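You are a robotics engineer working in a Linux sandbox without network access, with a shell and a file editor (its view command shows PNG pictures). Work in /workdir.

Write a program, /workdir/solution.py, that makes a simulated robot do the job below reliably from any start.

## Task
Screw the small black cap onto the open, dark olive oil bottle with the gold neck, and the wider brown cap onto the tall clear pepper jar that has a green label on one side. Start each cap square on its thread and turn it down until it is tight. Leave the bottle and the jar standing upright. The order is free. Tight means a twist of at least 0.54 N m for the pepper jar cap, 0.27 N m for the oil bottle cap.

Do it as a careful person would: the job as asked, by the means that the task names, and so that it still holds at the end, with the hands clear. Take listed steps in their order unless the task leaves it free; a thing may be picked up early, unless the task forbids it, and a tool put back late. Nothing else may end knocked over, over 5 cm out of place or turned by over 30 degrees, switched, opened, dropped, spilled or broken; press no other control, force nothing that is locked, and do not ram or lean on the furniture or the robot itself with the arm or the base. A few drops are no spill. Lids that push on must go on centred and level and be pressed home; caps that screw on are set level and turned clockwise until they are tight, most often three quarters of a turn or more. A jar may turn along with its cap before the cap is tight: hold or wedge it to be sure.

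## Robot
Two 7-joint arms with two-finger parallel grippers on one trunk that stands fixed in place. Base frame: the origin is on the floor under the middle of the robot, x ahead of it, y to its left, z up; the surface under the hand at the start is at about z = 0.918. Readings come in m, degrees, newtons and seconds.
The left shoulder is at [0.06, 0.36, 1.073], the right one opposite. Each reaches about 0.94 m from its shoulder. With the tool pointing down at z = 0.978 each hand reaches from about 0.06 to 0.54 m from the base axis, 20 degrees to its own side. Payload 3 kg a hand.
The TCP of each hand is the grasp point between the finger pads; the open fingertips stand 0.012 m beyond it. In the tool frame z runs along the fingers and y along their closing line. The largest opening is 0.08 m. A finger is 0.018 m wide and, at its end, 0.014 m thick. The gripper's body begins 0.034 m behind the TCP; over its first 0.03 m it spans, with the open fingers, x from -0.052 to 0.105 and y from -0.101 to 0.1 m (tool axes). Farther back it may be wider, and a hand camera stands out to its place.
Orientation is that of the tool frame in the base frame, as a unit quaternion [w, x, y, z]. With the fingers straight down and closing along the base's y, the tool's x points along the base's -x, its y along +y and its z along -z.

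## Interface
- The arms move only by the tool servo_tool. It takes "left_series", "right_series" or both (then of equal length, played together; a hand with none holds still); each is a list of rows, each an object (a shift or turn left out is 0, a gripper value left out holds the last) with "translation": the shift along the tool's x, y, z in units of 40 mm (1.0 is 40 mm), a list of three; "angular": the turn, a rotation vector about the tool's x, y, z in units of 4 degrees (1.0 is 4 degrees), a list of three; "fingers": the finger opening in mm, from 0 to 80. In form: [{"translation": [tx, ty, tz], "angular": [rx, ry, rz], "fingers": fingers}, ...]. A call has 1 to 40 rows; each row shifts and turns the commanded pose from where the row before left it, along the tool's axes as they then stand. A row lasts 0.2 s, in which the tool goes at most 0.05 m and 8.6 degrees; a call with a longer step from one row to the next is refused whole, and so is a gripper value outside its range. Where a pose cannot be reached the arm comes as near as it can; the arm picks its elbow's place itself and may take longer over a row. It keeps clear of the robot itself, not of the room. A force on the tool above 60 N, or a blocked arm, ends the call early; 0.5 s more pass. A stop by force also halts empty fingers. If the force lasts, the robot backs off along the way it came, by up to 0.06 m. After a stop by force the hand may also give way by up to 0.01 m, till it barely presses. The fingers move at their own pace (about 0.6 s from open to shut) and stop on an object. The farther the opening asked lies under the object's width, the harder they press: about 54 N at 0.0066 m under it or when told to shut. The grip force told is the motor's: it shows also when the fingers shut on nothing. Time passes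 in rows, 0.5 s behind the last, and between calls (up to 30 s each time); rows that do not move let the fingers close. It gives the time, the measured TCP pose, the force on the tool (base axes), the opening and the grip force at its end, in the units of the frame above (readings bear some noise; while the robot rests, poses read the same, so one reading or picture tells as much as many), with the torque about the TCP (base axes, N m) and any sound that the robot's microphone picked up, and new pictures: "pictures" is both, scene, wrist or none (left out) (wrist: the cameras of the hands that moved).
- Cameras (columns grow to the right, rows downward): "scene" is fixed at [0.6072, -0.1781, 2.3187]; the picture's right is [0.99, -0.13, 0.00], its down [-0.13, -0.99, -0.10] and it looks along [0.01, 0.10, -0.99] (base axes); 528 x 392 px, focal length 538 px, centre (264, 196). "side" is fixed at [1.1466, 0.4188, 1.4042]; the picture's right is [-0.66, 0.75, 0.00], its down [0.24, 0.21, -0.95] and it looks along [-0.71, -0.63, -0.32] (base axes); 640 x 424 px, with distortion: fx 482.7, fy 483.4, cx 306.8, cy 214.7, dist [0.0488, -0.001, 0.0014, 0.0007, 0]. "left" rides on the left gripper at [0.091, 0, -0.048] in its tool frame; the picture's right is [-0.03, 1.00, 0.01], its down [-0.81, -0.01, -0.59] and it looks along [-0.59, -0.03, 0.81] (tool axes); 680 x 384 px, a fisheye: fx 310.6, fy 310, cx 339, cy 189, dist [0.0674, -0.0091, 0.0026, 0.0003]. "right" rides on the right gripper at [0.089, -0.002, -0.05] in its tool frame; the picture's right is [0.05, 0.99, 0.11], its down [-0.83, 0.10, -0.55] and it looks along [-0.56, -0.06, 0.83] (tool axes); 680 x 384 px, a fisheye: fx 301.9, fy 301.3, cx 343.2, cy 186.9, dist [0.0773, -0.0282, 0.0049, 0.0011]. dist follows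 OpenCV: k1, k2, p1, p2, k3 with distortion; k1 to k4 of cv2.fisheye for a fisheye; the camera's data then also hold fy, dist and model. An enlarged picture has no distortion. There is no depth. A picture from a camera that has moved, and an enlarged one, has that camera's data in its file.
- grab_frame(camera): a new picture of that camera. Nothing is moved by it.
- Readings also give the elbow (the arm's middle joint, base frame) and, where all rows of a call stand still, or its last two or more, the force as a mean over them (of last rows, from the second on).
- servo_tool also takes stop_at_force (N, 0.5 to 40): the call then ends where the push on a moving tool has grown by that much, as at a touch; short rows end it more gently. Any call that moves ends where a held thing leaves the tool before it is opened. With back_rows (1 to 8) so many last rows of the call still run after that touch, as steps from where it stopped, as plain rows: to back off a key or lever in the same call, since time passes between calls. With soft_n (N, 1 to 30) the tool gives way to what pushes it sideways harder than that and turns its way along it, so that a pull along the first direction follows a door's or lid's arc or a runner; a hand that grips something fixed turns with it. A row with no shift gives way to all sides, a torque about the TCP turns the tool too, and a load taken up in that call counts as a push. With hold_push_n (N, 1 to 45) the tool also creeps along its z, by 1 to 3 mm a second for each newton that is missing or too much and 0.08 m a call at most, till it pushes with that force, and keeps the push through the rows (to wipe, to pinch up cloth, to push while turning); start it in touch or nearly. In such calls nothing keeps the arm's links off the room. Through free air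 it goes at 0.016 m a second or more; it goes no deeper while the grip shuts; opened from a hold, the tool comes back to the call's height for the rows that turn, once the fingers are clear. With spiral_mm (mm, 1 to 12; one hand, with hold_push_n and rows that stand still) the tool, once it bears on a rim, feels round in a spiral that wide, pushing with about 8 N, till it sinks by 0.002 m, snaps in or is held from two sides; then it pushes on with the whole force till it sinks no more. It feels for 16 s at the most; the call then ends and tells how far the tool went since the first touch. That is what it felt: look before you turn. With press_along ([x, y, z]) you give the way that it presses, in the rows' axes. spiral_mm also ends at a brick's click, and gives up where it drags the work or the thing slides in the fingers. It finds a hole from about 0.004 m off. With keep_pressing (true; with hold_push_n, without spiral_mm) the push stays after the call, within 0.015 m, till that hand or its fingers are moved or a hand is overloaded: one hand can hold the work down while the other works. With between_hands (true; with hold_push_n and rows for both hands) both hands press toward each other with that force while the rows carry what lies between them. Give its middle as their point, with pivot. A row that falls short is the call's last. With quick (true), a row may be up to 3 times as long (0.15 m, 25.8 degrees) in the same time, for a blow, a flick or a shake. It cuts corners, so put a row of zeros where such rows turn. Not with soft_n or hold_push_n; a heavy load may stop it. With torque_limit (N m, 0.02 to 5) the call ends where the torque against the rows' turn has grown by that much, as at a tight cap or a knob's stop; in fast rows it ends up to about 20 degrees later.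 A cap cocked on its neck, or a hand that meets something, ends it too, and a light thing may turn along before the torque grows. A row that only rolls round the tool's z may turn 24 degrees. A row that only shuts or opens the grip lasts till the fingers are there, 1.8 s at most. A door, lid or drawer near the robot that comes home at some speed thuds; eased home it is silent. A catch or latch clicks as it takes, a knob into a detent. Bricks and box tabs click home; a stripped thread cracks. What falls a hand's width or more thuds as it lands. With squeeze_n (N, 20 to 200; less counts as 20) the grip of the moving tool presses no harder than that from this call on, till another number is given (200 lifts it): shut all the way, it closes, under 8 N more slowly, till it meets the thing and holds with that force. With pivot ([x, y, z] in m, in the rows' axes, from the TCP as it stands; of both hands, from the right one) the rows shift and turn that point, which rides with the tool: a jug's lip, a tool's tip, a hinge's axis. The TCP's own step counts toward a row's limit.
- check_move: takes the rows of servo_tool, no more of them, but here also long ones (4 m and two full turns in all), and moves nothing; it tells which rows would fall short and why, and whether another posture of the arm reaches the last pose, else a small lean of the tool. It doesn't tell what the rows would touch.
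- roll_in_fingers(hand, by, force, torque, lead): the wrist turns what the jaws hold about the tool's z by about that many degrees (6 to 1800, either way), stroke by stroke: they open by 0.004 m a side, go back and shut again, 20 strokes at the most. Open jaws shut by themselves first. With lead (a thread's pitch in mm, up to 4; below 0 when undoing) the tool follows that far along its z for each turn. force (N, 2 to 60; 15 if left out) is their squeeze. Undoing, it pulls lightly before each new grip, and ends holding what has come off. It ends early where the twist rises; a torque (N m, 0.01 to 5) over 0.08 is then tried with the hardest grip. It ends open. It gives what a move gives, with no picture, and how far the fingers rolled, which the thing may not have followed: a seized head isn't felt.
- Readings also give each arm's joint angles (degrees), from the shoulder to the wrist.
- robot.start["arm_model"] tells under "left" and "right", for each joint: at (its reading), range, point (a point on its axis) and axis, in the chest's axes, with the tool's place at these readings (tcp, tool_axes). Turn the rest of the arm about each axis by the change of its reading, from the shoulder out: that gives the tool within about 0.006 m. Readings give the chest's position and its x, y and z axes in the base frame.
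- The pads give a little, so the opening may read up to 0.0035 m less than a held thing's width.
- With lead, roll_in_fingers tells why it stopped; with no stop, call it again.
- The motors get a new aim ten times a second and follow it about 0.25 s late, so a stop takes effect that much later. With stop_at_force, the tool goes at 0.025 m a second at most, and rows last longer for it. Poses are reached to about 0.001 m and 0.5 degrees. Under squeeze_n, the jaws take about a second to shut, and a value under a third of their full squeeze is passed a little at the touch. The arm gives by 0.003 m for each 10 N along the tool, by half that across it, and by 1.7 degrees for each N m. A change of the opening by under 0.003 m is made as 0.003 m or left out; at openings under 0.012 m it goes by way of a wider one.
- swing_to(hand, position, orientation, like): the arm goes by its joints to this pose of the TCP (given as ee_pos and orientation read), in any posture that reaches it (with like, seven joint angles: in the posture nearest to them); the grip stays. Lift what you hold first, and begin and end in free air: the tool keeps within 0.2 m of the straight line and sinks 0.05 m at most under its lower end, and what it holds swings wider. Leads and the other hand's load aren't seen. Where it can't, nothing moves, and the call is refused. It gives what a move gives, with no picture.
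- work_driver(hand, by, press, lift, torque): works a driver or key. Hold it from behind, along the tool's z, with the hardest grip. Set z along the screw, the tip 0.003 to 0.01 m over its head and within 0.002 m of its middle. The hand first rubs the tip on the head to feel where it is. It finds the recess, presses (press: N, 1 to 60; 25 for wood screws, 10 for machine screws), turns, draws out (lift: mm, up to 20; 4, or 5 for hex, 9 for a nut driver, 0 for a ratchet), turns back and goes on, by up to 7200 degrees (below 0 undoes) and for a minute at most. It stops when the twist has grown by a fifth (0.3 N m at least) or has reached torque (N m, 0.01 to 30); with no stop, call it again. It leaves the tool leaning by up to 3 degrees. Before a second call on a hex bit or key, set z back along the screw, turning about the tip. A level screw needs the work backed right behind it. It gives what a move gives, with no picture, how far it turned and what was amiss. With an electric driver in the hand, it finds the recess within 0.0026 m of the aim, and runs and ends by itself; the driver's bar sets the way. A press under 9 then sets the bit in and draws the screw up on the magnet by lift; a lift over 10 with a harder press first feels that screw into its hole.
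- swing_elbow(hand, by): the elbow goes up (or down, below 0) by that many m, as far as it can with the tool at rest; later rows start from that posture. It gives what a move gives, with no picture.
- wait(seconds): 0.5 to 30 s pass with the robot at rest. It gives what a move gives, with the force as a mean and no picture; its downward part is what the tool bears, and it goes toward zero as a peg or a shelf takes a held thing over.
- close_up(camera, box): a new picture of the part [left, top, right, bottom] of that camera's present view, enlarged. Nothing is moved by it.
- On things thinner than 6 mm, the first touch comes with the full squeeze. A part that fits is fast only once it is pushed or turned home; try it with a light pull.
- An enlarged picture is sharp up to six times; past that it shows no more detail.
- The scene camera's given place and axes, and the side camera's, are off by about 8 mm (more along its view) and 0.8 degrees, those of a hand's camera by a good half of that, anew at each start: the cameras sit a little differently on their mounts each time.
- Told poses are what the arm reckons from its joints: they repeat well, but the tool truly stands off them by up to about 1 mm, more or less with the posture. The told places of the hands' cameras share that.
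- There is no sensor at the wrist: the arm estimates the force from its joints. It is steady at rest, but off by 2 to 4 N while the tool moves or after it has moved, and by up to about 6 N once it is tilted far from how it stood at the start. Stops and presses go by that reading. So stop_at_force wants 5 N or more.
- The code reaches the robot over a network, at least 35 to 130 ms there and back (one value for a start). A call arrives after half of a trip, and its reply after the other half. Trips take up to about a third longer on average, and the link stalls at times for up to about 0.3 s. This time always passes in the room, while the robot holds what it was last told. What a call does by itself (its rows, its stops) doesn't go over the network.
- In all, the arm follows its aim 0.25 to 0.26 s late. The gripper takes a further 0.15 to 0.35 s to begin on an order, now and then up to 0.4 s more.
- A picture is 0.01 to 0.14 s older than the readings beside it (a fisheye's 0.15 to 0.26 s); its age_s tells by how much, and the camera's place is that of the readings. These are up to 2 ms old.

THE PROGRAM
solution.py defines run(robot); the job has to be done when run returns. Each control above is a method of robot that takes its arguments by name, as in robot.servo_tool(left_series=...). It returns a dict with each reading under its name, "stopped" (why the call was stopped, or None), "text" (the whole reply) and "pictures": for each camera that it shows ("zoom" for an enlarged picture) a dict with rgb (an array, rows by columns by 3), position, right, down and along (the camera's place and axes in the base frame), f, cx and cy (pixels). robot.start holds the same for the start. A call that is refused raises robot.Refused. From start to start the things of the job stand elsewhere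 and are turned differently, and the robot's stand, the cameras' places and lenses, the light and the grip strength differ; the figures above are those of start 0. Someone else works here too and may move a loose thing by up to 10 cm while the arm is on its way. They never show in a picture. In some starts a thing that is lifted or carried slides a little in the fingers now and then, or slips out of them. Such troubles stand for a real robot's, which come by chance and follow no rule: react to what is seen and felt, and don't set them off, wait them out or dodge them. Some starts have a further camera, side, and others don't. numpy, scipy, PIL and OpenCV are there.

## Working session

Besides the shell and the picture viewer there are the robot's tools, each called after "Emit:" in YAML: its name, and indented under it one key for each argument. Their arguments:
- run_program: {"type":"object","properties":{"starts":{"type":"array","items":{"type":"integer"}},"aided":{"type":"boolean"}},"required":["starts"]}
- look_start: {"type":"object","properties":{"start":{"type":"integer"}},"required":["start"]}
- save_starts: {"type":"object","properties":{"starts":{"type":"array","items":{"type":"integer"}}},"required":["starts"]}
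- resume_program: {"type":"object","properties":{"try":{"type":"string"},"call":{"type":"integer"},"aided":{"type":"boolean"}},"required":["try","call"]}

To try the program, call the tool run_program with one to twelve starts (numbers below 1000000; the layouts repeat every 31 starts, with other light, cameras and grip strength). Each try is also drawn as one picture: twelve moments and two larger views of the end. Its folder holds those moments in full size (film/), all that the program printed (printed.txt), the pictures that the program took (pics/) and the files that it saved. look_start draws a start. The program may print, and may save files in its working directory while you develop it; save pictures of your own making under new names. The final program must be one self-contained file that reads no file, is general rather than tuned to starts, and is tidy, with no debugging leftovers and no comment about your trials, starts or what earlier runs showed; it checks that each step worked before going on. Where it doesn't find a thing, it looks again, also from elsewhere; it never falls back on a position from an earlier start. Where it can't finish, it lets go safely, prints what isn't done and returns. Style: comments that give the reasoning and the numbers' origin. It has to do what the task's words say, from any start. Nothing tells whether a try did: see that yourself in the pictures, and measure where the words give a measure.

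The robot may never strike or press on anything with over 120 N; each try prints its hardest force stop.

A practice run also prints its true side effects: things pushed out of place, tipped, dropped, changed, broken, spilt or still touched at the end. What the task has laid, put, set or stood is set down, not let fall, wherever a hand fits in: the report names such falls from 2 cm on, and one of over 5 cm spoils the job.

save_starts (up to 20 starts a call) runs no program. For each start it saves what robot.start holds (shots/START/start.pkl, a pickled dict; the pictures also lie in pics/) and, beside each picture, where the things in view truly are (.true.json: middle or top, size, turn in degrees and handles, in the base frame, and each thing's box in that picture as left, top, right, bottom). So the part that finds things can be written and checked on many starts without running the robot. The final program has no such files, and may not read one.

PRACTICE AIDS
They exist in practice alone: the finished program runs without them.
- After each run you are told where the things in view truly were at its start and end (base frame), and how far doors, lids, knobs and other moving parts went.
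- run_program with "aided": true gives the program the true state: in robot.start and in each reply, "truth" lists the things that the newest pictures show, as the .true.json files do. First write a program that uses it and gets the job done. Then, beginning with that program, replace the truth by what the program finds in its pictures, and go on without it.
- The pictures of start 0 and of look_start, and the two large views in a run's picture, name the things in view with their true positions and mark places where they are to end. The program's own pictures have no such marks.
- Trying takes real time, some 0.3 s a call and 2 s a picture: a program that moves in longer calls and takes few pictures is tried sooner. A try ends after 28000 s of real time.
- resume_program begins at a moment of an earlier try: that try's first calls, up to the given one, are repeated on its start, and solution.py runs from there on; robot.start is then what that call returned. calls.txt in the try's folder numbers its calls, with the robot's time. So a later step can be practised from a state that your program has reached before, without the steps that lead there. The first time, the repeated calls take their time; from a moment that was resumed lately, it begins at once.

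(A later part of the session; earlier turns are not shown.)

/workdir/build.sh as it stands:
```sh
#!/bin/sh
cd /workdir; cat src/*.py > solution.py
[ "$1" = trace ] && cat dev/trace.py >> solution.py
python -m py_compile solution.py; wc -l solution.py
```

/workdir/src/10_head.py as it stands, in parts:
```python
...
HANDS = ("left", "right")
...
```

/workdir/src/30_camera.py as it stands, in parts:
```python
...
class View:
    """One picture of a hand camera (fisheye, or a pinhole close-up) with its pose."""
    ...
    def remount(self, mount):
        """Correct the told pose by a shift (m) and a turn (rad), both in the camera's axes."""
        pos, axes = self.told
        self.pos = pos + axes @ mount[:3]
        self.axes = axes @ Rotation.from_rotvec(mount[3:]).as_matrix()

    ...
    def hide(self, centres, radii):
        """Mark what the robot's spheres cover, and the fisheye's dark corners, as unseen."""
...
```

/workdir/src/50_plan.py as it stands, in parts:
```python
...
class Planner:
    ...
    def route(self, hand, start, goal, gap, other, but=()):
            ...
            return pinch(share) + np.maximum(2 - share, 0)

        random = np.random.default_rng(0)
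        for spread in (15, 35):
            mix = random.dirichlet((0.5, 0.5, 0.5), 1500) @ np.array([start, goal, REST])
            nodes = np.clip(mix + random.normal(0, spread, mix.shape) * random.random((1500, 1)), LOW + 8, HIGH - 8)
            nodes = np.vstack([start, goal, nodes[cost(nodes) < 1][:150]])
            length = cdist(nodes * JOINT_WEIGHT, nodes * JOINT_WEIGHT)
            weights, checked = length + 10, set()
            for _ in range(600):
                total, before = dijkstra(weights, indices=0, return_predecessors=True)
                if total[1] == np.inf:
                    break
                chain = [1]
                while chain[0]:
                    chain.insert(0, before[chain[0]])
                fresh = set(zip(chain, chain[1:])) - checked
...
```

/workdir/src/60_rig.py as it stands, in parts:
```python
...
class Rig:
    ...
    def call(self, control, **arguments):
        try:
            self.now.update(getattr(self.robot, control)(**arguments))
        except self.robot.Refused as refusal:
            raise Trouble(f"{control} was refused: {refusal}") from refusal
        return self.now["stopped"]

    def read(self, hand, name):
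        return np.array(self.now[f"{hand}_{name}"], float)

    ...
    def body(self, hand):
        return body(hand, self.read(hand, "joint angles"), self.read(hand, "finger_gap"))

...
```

```bash
cd /workdir && cat src/60_rig.py src/70_job.py dev/trace.py
```

```text
# ---------------------------------------------------------------------------------------------
# The robot
# ---------------------------------------------------------------------------------------------

class Rig:
    """The robot's controls in terms of poses in the room, with its latest readings."""

    def __init__(self, robot):
        self.robot, self.now = robot, dict(robot.start)
        self.mounts = {hand: np.zeros(6) for hand in HANDS}

    def call(self, control, **arguments):
        try:
            self.now.update(getattr(self.robot, control)(**arguments))
        except self.robot.Refused as refusal:
            raise Trouble(f"{control} was refused: {refusal}") from refusal
        return self.now["stopped"]

    def read(self, hand, name):
        return np.array(self.now[f"{hand}_{name}"], float)

    def pose(self, hand):
        return self.read(hand, "ee_pos"), Rotation.from_quat(np.roll(self.read(hand, "orientation"), -1)).as_matrix()

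    def body(self, hand):
        return body(hand, self.read(hand, "joint angles"), self.read(hand, "finger_gap"))

    def twist(self, hand, axis):
        """The torque on the hand about the upright through the point `axis`."""
        lever = self.read(hand, "ee_pos") - axis
        return (self.read(hand, "torque") + np.cross(lever, self.read(hand, "ft_force")))[2]

    def view(self, hand, fresh=True):
        if fresh:
            self.call("wait", seconds=0.5)  # a picture is up to 0.26 s old: it must be of the arm at rest
            self.call("grab_frame", camera=hand)
        view = View(self.now["pictures"][hand], hand)
        view.remount(self.mounts[hand])
        for arm in HANDS:
            view.hide(*self.body(arm))
        return view

    @staticmethod
    def rows(start, end, count):
        """servo_tool's rows (40 mm and 4 degrees a unit, in tool axes) for one straight move."""
        turn = Rotation.from_matrix(start[1].T @ end[1]).as_rotvec() / count
        return [{"translation": ((end[0] - start[0]) @ start[1] @ Rotation.from_rotvec(k * turn).as_matrix()
                                 / count / 0.04).tolist(),
                 "angular": (np.degrees(turn) / 4).tolist()} for k in range(count)]

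    def move(self, hand, *poses, step=0.015, turn=6.0, **stops):
        """Go straight through the poses, by so much a row; tells whether one of `stops` ended it."""
        rows = []
        for start, end in zip((self.pose(hand),) + poses, poses):
            angle = np.degrees(Rotation.from_matrix(start[1].T @ end[1]).magnitude())
            rows += self.rows(start, end, 1 + int(max(norm(end[0] - start[0]) / step, angle / turn)))
        for first in range(0, len(rows), 40):
            if self.call("servo_tool", **{f"{hand}_series": rows[first:first + 40]}, **stops):
                if stops:
                    return True
                raise Trouble(f"the {hand} arm was stopped: {self.now['stopped']}")
        if norm(self.pose(hand)[0] - poses[-1][0]) > 0.01:
            raise Trouble(f"the {hand} arm fell short")
        return False

    def shift(self, hand, by, **options):
        tcp, tool = self.pose(hand)
        return self.move(hand, (tcp + by, tool), **options)

    def swing(self, hand, route):
        """In legs short enough that swing_to has no need to leave the straight way in the joints."""
        for start, end in zip(route, route[1:]):
            for q in np.linspace(start, end, 2 + int(norm((end - start) * JOINT_WEIGHT) / 35))[1:]:
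                tcp, tool = tool_pose(hand, q)
                if self.call("swing_to", hand=hand, position=tcp.tolist(), like=q.tolist(),
                             orientation=np.roll(Rotation.from_matrix(tool).as_quat(), 1).tolist()):
                    raise Trouble(f"the {hand} arm was stopped: {self.now['stopped']}")

    def fingers(self, hand, opening):
        self.call("servo_tool", **{f"{hand}_series": [{"fingers": 1000 * opening}]})

    def holds(self, hand, width):
        """The pads give 3.5 mm, and the jar's two widths are 4 mm either side of their mean."""
        return abs(self.read(hand, "finger_gap") - width) < 0.008 and self.read(hand, "gripper_force") > 10


# ---------------------------------------------------------------------------------------------
# The job
# ---------------------------------------------------------------------------------------------

# The left hand's survey (x, y, z, yaw, pitch): all above the hands' starting height, and with
# enough turning to show how the camera sits.  The right hand takes the mirror images in an order
# that keeps the hands 0.4 m apart.
STATIONS = np.array([(0.30, 0.46, 1.42, -25, 78), (0.30, 0.27, 1.50, -15, 88), (0.30, 0.08, 1.42, 0, 75),
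                     (0.43, 0.04, 1.40, 35, 85), (0.56, 0.17, 1.37, 10, 85), (0.44, 0.25, 1.47, -35, 86),
                     (0.62, 0.32, 1.37, -55, 80), (0.47, 0.46, 1.40, -30, 95), (0.55, 0.50, 1.46, -20, 60),
                     (0.52, 0.20, 1.48, 15, 60)])
RIGHT_ORDER = [2, 1, 0, 7, 6, 5, 4, 3, 9, 8]
COUNTER = 0.918  # the data sheet's rough height, only to start the fits from
SEEN = 0.3  # share of an outline that has to lie on edges; chance gives 0.1 to 0.25
LEAD = 0.0036 / 360  # how far the caps sink for each degree


class Lost(Trouble):
    """A thing is not to be seen near its place, so the whole counter has to be looked at again."""


class Job:
    def __init__(self, robot):
        self.rig = Rig(robot)
        self.vessels = [Bottle(), Jar()]
        self.planner = None
        self.away = []  # vessels that have to go back, the last first
        self.engaged = {}  # the grasp of each hand that is nearer to a thing than its stand-off

    # ----- Seeing

    def survey(self):
        """Look at the counter from all stations; find the things, and map the rest."""
        rig, views = self.rig, []
        tours = {"left": STATIONS, "right": STATIONS[RIGHT_ORDER] * (1, -1, 1, -1, 1)}
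        for hand in HANDS:
            rig.shift(hand, np.array([-0.05, 0, 1.4 - rig.pose(hand)[0][2]]), step=0.03)
        for number in range(len(STATIONS)):
            series = {f"{hand}_series": rig.rows(rig.pose(hand), (tour[number, :3], tool_axes(*tour[number, 3:])), 12)
                      + [{}] for hand, tour in tours.items()}
            if rig.call("servo_tool", pictures="wrist", **series):
                raise Lost(f"the survey was stopped: {rig.now['stopped']}")
            views += [rig.view(hand, fresh=False) for hand in HANDS]
        rig.mounts = calibrate(views)
        points = edge_points(views)
        loose = self.vessels + [vessel.cap for vessel in self.vessels if not vessel.capped]
        found = [thing.locate(views, seeds_for(thing, points, COUNTER), 0.01) for thing in loose]
        counter = np.median([pos[2] for pos, _, _ in found])
        for thing, (pos, yaw, share) in zip(loose, found):
            if share < SEEN:
                raise Lost(f"the {thing.name} is not to be seen standing on the counter")
            self.note(thing, *thing.fit(views, np.r_[pos[:2], counter], yaw, 1e-5)[:2])
        things = self.vessels + [vessel.cap for vessel in self.vessels]
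        self.planner = Planner(Room(views, points, counter, things))

    def note(self, thing, pos, yaw):
        """A vessel belongs where it was first seen, or where someone else has put it since."""
        if thing in self.vessels and thing not in self.away:
            if thing.home is None or norm(pos - thing.pos) > 0.02:
                thing.home = pos, yaw
        thing.put(pos, yaw)

    def look(self, hand, thing, view=None):
        """Measure the thing afresh.  Trouble if it has been moved, since the plan then is stale."""
        view = view or self.rig.view(hand)
        pos, yaw, share = thing.fit([view], thing.pos, thing.yaw, 1e-5)
        if share < 2 * SEEN:
            around = vec(*np.mgrid[-3:4, -3:4].reshape(2, -1), 0) * 0.035
            elsewhere = thing.locate([view], thing.pos + around, 1e-5)
            if elsewhere[2] > share + 0.1:
                pos, yaw, share = elsewhere
        if share < SEEN or norm(pos - thing.pos) > 0.015:
            raise Lost(f"the {thing.name} is no longer where it was")
        self.note(thing, pos, yaw)

    # ----- Coming and going

    def go(self, hand, q, but=()):
        start, gap = self.rig.read(hand, "joint angles"), self.rig.read(hand, "finger_gap")
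        if abs(start - q).max() > 4 or norm(tool_pose(hand, q)[0] - self.rig.pose(hand)[0]) > 0.008:
            self.rig.swing(hand, self.planner.route(hand, start, q, gap, self.rig.body(OTHER[hand]), but))

    def take(self, thing, grasp, opening):
        """Look from the stand-off and again from just outside the thing, then close on it."""
        rig, hand = self.rig, str(grasp.hand)
        if OTHER[hand] not in self.engaged:
            self.go(OTHER[hand], REST)
        rig.fingers(hand, opening)
        self.go(hand, grasp.entry)
        self.look(hand, thing)
        self.engaged[hand] = grasp, opening
        rig.move(hand, (thing.pos + grasp.offset + self.halfway(grasp), grasp.tool))
        self.look(hand, thing)
        tcp = thing.pos + grasp.offset
        if rig.move(hand, (tcp + self.halfway(grasp), grasp.tool), (tcp, grasp.tool), step=0.005, stop_at_force=10):
            if norm(rig.pose(hand)[0] - tcp) > 0.004:
                raise Lost(f"the fingers met something on their way to the {thing.name}")
        rig.fingers(hand, 0)
        if not rig.holds(hand, grasp.width):
            raise Lost(f"the fingers did not close on the {thing.name}")
        return hand

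    @staticmethod
    def halfway(grasp):
        return grasp.rise * UP if grasp.rise else 0.6 * grasp.away

    def release(self, hand):
        """Open, and leave the way the hand came."""
        grasp, opening = self.engaged.pop(hand)
        self.rig.fingers(hand, opening)
        tcp, tool = self.rig.pose(hand)
        above = tcp + grasp.rise * UP
        self.rig.move(hand, (above, tool), (above - (STAND_OFF - grasp.rise) * tool[:, 2], tool))

    def set_down(self, hand, height):
        """Lower what the hand holds until it bears; it may have slid in the fingers."""
        return self.rig.shift(hand, -(height + 0.004) * UP, step=0.002, stop_at_force=6)

    # ----- The steps

    def carry(self, vessel, grasp, way, lift):
        rig = self.rig
        hand = self.take(vessel, grasp, 0.08)
        way = way + np.linspace(1, 0, len(way))[:, None] * (vessel.pos - way[0])
        poses = carried(grasp, way, lift)
        if vessel not in self.away:
            self.away.append(vessel)
        try:
            rig.move(hand, poses[0], step=0.006)
            rig.move(hand, *poses[1:], step=0.012, turn=4)
        finally:  # wherever the hand has got to
            kept = rig.holds(hand, grasp.width)
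            if kept:
                self.set_down(hand, rig.pose(hand)[0][2] - grasp.offset[2] - vessel.pos[2])
        if not kept:
            raise Lost(f"the {vessel.name} slipped out of the fingers")
        vessel.put(way[-1], vessel.yaw + grasp.turn)
        self.release(hand)
        self.look(hand, vessel)

    def seat(self, vessel):
        """Fetch the cap and lower it, level, until it sits on the thread."""
        rig, cap = self.rig, vessel.cap
        pick, seat = self.planner.capping(vessel)[1]
        hand = self.take(cap, pick, cap.opening)
        tcp, tool = rig.pose(hand)
        hangs = (cap.pos - tcp) @ tool  # in tool axes
        rig.move(hand, (tcp + CAP_RISE * UP, tool), (tcp + pick.away, tool), step=0.01)
        del self.engaged[hand]
        self.go(hand, seat.entry, but=[cap])
        for nearer in (False, True):
            if nearer:
                rig.move(hand, (vessel.pos + (vessel.seat + CAP_RISE) * UP - seat.tool @ hangs, seat.tool))
            if not rig.holds(hand, pick.width):
                raise Lost(f"the {cap.name} slipped out of the fingers")
            view, (tcp, tool) = rig.view(hand), rig.pose(hand)
            pos, _, share = cap.fit([view], tcp + tool @ hangs, 0, 0.0003)
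            hangs = (pos - tcp) @ tool
            view.hide(pos[None] + cap.height / 2 * UP, np.array([np.hypot(cap.radius, cap.height / 2)]))
            self.look(hand, vessel, view)
        self.engaged[hand] = seat, cap.opening
        depth = vessel.height - vessel.seat
        # The cap has 2 mm of play; if it lands on the rim instead, feel round in steps of 3 mm.
        for aside in np.vstack([(0, 0, 0), 0.003 * heading(seat.yaw + np.array([0, 180, 60, 240, 120, 300]))]):
            seated = vessel.pos + aside + vessel.seat * UP - seat.tool @ hangs
            rig.move(hand, (seated + (depth + 0.004) * UP, seat.tool), step=0.005)
            self.set_down(hand, depth + 0.005)
            if rig.pose(hand)[0][2] - seated[2] < depth / 2:
                break
            rig.shift(hand, 0.005 * UP)
        else:
            raise Trouble(f"the {cap.name} did not go over the neck")
        vessel.capped = True
        vessel.put(vessel.pos, vessel.yaw)
        self.release(hand)
        self.look(hand, cap)

    def tighten(self, vessel):
        """Hold the vessel and turn its cap in strokes, until the holding hand feels it tight."""
        rig, cap = self.rig, vessel.cap
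        hold, turn = self.planner.tightening(vessel)[1]
        holder = self.take(vessel, hold, 0.08)
        hand = self.take(cap, turn, cap.opening)
        start, total, twist = rig.pose(hand)[0], 0.0, 0.0
        goal = vessel.twist + 0.35  # the margin is twice the readings' noise
        idle = rig.twist(holder, cap.pos)
        while twist < goal:
            done = 0.0
            while done < turn.stroke - 3 and twist < goal:
                gently = total + done > 175 or twist > 0.15
                aim = min(turn.stroke, done + 40 if gently else 180 - total)
                rig.move(hand, (start - (0.001 + LEAD * (total + aim)) * UP, tool_axes(turn.yaw - aim, turn.pitch, turn.flip)),
                         turn=1.2 if gently else 6, torque_limit=max(goal - twist, 0.25) if gently else 0.4)
                done = wrap(turn.yaw + 90 * turn.flip - bearing(rig.pose(hand)[1][:, 1]))
                twist = idle - rig.twist(holder, cap.pos)
            total += done
            if twist < goal:
                if total > 900:
                    raise Trouble(f"the {cap.name} does not get tight")
                rig.fingers(hand, cap.opening)
                rig.move(hand, (start - LEAD * total * UP, turn.tool), turn=8)
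                rig.fingers(hand, 0)
        self.release(hand)
        self.release(holder)
        vessel.tight = True
        print(f"The {cap.name} is tight on the {vessel.name}: {twist:.2f} N m after {total:.0f} degrees.")

    def put_back(self, vessel):
        cost, carry = self.planner.returning(vessel)
        if cost == np.inf:
            raise Trouble(f"no way back for the {vessel.name}")
        self.carry(vessel, *carry)
        self.away.remove(vessel)

    def step(self):
        """Do the next thing; tells whether there was any."""
        unfinished = [vessel for vessel in self.vessels if not vessel.tight]
        waiting = [vessel for vessel in self.away if vessel.tight]
        if not unfinished:
            if waiting:
                self.put_back(waiting[-1])
            return bool(waiting)
        begun = [vessel for vessel in unfinished if vessel.capped or vessel in self.away]
        if begun and self.planner.work(begun[0]) < np.inf:
            cost, carry, vessel = 0, None, begun[0]
        else:
            cost, vessel = cheapest((self.planner.work(vessel), vessel) for vessel in unfinished)
            carry = None
            if cost > 7:
                cost, carry, vessel = cheapest((*self.planner.fetching(vessel), vessel) for vessel in unfinished)
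            if waiting:  # it goes back now, unless it would be in the way there
                with waiting[0].imagined(*waiting[0].home, capped=True):
                    then = self.planner.fetching(vessel)[0]
                if then < cost + 1:
                    self.put_back(waiting[0])
                    return True
        if cost == np.inf:
            raise Trouble("no way to get both hands to the " + vessel.name)
        if carry:
            self.carry(vessel, *carry)
        elif not vessel.capped:
            self.seat(vessel)
        else:
            self.tighten(vessel)
        return True

    def let_go(self):
        for hand in reversed(list(self.engaged)):
            self.release(hand)
        for hand in sorted(HANDS, key=lambda hand: -self.rig.pose(hand)[0][2]) if self.planner else ():
            self.go(hand, REST)


def run(robot):
    job, lost = Job(robot), True
    for _ in range(3):
        try:
            if lost:
                job.survey()
            while job.step():
                pass
            break
        except Trouble as trouble:
            print("Trouble:", trouble)
            lost = isinstance(trouble, Lost)
        finally:
            job.let_go()


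# ======================= DEV ONLY =======================
import pickle, time, traceback, os
np.set_printoptions(precision=4, suppress=True, linewidth=200)
_LOG = open('log.txt', 'w'); _T0 = time.time(); _TRUTH = {}; _N = [0]; _FITS = []; _RIG = []
_NAMES = {'oil bottle': 'olive oil bottle', 'pepper jar': 'pepper jar', 'black cap': 'oil bottle cap', 'brown cap': 'pepper jar cap'}
def _log(*a): print('%4.0f' % (time.time() - _T0), *a, file=_LOG, flush=True)
_call = Rig.call
def _call2(self, control, **a):
    _RIG[:] = [self]
    r = _call(self, control, **a); _N[0] += 1
    if control == 'grab_frame' or a.get('pictures'):
        _TRUTH.clear()
        for t in self.now.get('truth', []): _TRUTH[t['name']] = t
    if control in ('servo_tool', 'swing_to'):
        h = a.get('hand') or ('left' if 'left_series' in a else 'right'); o = OTHER[h]
        extra = [l for l in self.now['text'].split('\n') if not l.startswith(('left', 'right', 't:', 'chest'))]
        _log('  #%d t%.0f' % (_N[0], self.now['t']), control[:5], h[0], len(a.get(h + '_series', [])), {k: round(v, 2) for k, v in a.items() if k in ('stop_at_force', 'torque_limit')} or '',
             self.read(h, 'ee_pos'), 'yaw %.1f' % bearing(self.pose(h)[1][:, 1]), 'F', self.now[h + '_ft_force'], 'Tz', self.now[h + '_torque'][2], 'oF', self.now[o + '_ft_force'], 'oTz', self.now[o + '_torque'][2],
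             'gap', self.now[h + '_finger_gap'], self.now[h + '_gripper_force'],
             'dq %.0f' % abs(self.read(h, 'joint angles') - a['like']).max() if 'like' in a else '', r or '', ' '.join(extra)[:200])
    return r
Rig.call = _call2
_vinit = View.__init__
def _vinit2(self, picture, hand): _vinit(self, picture, hand); self.picture = picture
View.__init__ = _vinit2
def _pack(v): return dict(picture={k: x for k, x in v.picture.items() if k != 'rgb'}, hand=v.hand, png=cv2.imencode('.png', np.dstack([v.rgb, np.uint8(v.free * 255 + .5)]))[1])
_cal = calibrate
def calibrate(views):
    m = _cal(views); _log('mounts', m)
    pickle.dump(dict(views=[_pack(v) for v in views], mounts=m), open('survey%d.pkl' % _N[0], 'wb'))
    return m
_fit = Thing.fit; _depth = [0]
def _err(self, r):
    t = _TRUTH.get(_NAMES[self.name])
    return '' if not t else 'ERR %s yaw %.1f tilt %s' % (((r[0] - np.r_[t['centre'][:2], t['foot_top_z'][0]]) * 1000).round(1), wrap(r[1] - t['yaw']), t['tilt'])
def _fit2(self, views, pos, yaw, *a, **k):
    r = _fit(self, views, pos, yaw, *a, **k)
    if not _depth[0]:
        _log('fit', self.name, len(views), r[0], 'moved', ((r[0] - pos) * 1000).round(1), 'yaw %.1f share %.2f' % r[1:3], _err(self, r))
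        if len(views) < 5:
            _FITS.append(dict(name=self.name, view=_pack(views[-1]), mount=_RIG[0].mounts[views[-1].hand], pos=pos, yaw=yaw, out=r, truth=dict(_TRUTH), n=_N[0], pose=_RIG[0].pose(views[-1].hand), gap=_RIG[0].read(views[-1].hand, 'finger_gap')))
    return r
Thing.fit = _fit2
_locate = Thing.locate
def _locate2(self, *a, **k):
    _depth[0] += 1; r = _locate(self, *a, **k); _depth[0] -= 1
    _log('locate', self.name, r[0], 'yaw %.1f share %.2f' % r[1:3], _err(self, r)); return r
Thing.locate = _locate2
def _g(o): return '[%s y%.0f p%.0f f%d h%.3f c%.1f %s]' % (o.hand[0], wrap(o.yaw), o.pitch, o.flip, o.offset[2], o.cost, getattr(o, 'stroke', '')) if isinstance(o, Options) else getattr(o, 'name', o if np.ndim(o) == 0 else o[-1])
def _wrap(name):
    f = getattr(Job, name)
    def g(self, *a, **k):
        _log('==', name.upper(), *[_g(x) for x in a]); r = f(self, *a, **k)
        if name == 'survey': pickle.dump((self.planner.room.heights, self.planner.room.bare, self.planner.room.counter, [(t.pos, t.yaw) for t in self.planner.room.things]), open('room%d.pkl' % _N[0], 'wb'))
        return r
    setattr(Job, name, g)
for _n in ('survey', 'take', 'carry', 'seat', 'tighten', 'put_back', 'let_go'): _wrap(_n)
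_tinit = Trouble.__init__
def _tinit2(self, *a): _tinit(self, *a); _log('!! TROUBLE', *a)
Trouble.__init__ = _tinit2
_run = run
def run(robot):
    try: _run(robot)
    except Exception: print(traceback.format_exc()[-900:])
    pickle.dump(_FITS, open('fits.pkl', 'wb')); print('calls', _N[0], 'real %.0f' % (time.time() - _T0))
```

```bash
cd /workdir && python - <<'E'
import re
p='src/60_rig.py'; s=open(p).read()
old=s[s.index("    def view(self, hand, fresh=True):"):s.index("    @staticmethod\n    def rows")]
new='''    def view(self, hand, arms):
        """The hand's newest picture, without the parts that those arms cover."""
        view = View(self.now["pictures"][hand], hand)
        view.remount(self.mounts[hand])
        for arm in arms:
            view.hide(*self.body(arm))
        return view

    def fresh_view(self, hand):
        self.call("wait", seconds=0.5)  # a picture is up to 0.26 s old: it must be of the arm at rest
        self.call("grab_frame", camera=hand)
        return self.view(hand, [hand])

'''
s=s.replace(old,new); open(p,'w').write(s)
p='src/70_job.py'; s=open(p).read()
s=s.replace("rig.view(hand, fresh=False)","rig.view(hand, HANDS)").replace("self.rig.view(hand)","self.rig.fresh_view(hand)").replace("rig.view(hand), rig.pose","rig.fresh_view(hand), rig.pose")
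open(p,'w').write(s)
p='src/50_plan.py'; s=open(p).read()
s=s.replace("weights, checked = length + 10, set()","weights, checked = 10 + 1.6 * length, set()  # a guess, until the step is checked")
open(p,'w').write(s)
E
./build.sh trace; ls runs | tail -3
```

```text
1403 solution.py
015_start29
015_start9
016_start2
```

Emit:
run_program:
  starts: [2]
  aided: true

```text
start 2: the program ran to its end; ended at 307 s after 173 calls; force stops 0; side effects: oil bottle was pushed out of place; pepper jar was pushed out of place; oil bottle is still touched; picture: runs/017_start2/film.png
truly, at the start (base frame, m): olive oil bottle middle [0.452, -0.061, 1.029], turned 130.0 degrees; pepper jar middle [0.603, -0.095, 1.006], turned -32.0 degrees; vinegar bottle cap middle [0.588, -0.303, 1.168], turned -156.0 degrees; paper bag middle [0.599, -0.296, 1.04]; vinegar bottle middle [0.588, -0.302, 1.042], turned -156.0 degrees; paper towel roll middle [0.491, -0.62, 1.085], turned -160.0 degrees
truly, at the end (base frame, m): olive oil bottle middle [0.439, -0.036, 1.031], turned 27.0 degrees; pepper jar middle [0.617, -0.196, 1.006], turned -22.0 degrees; oil bottle cap middle [0.44, -0.046, 1.146], turned -38.0 degrees; vinegar bottle cap middle [0.588, -0.303, 1.168], turned -156.0 degrees; pepper jar cap middle [0.71, 0.021, 0.92], turned -62.0 degrees; paper bag middle [0.599, -0.296, 1.04]; vinegar bottle middle [0.588, -0.302, 1.042], turned -156.0 degrees
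truly, parts that move: salt jar clasp turns from 0 (shut) to 100 (open) degrees: 0 at the start, 0 to 0 on the way, 0 at the end; salt jar lid turns from 0 (shut) to 125 (open) degrees: -0 at the start, -0 to -0 on the way, -0 at the end
Trouble: the right arm fell short
Traceback (most recent call last):
  File "solution.py", line 1401, in run
    try: _run(robot)
         ~~~~^^^^^^^
  File "solution.py", line 1336, in run
    job.let_go()
    ~~~~~~~~~~^^
  File "solution.py", line 1391, in g
    _log('==', name.upper(), *[_g(x) for x in a]); r = f(self, *a, **k)
                                                       ~^^^^^^^^^^^^^^^
  File "solution.py", line 1318, in let_go
    self.release(hand)
    ~~~~~~~~~~~~^^^^^^
  File "solution.py", line 1182, in release
    self.rig.move(hand, (above, tool), (above - (STAND_OFF - grasp.rise) * tool[:, 2], tool))
    ~~~~~~~~~~~~~^^^^^^^^^^^^^^^^^^^^^^^^^^^^^^^^^^^^^^^^^^^^^^^^^^^^^^^^^^^^^^^^^^^^^^^^^^^^
  File "solution.py", line 1046, in move
    raise Trouble(f"the {hand} arm fell short")
<run_path>.Trouble: the right arm fell short

calls 173 real 563
```

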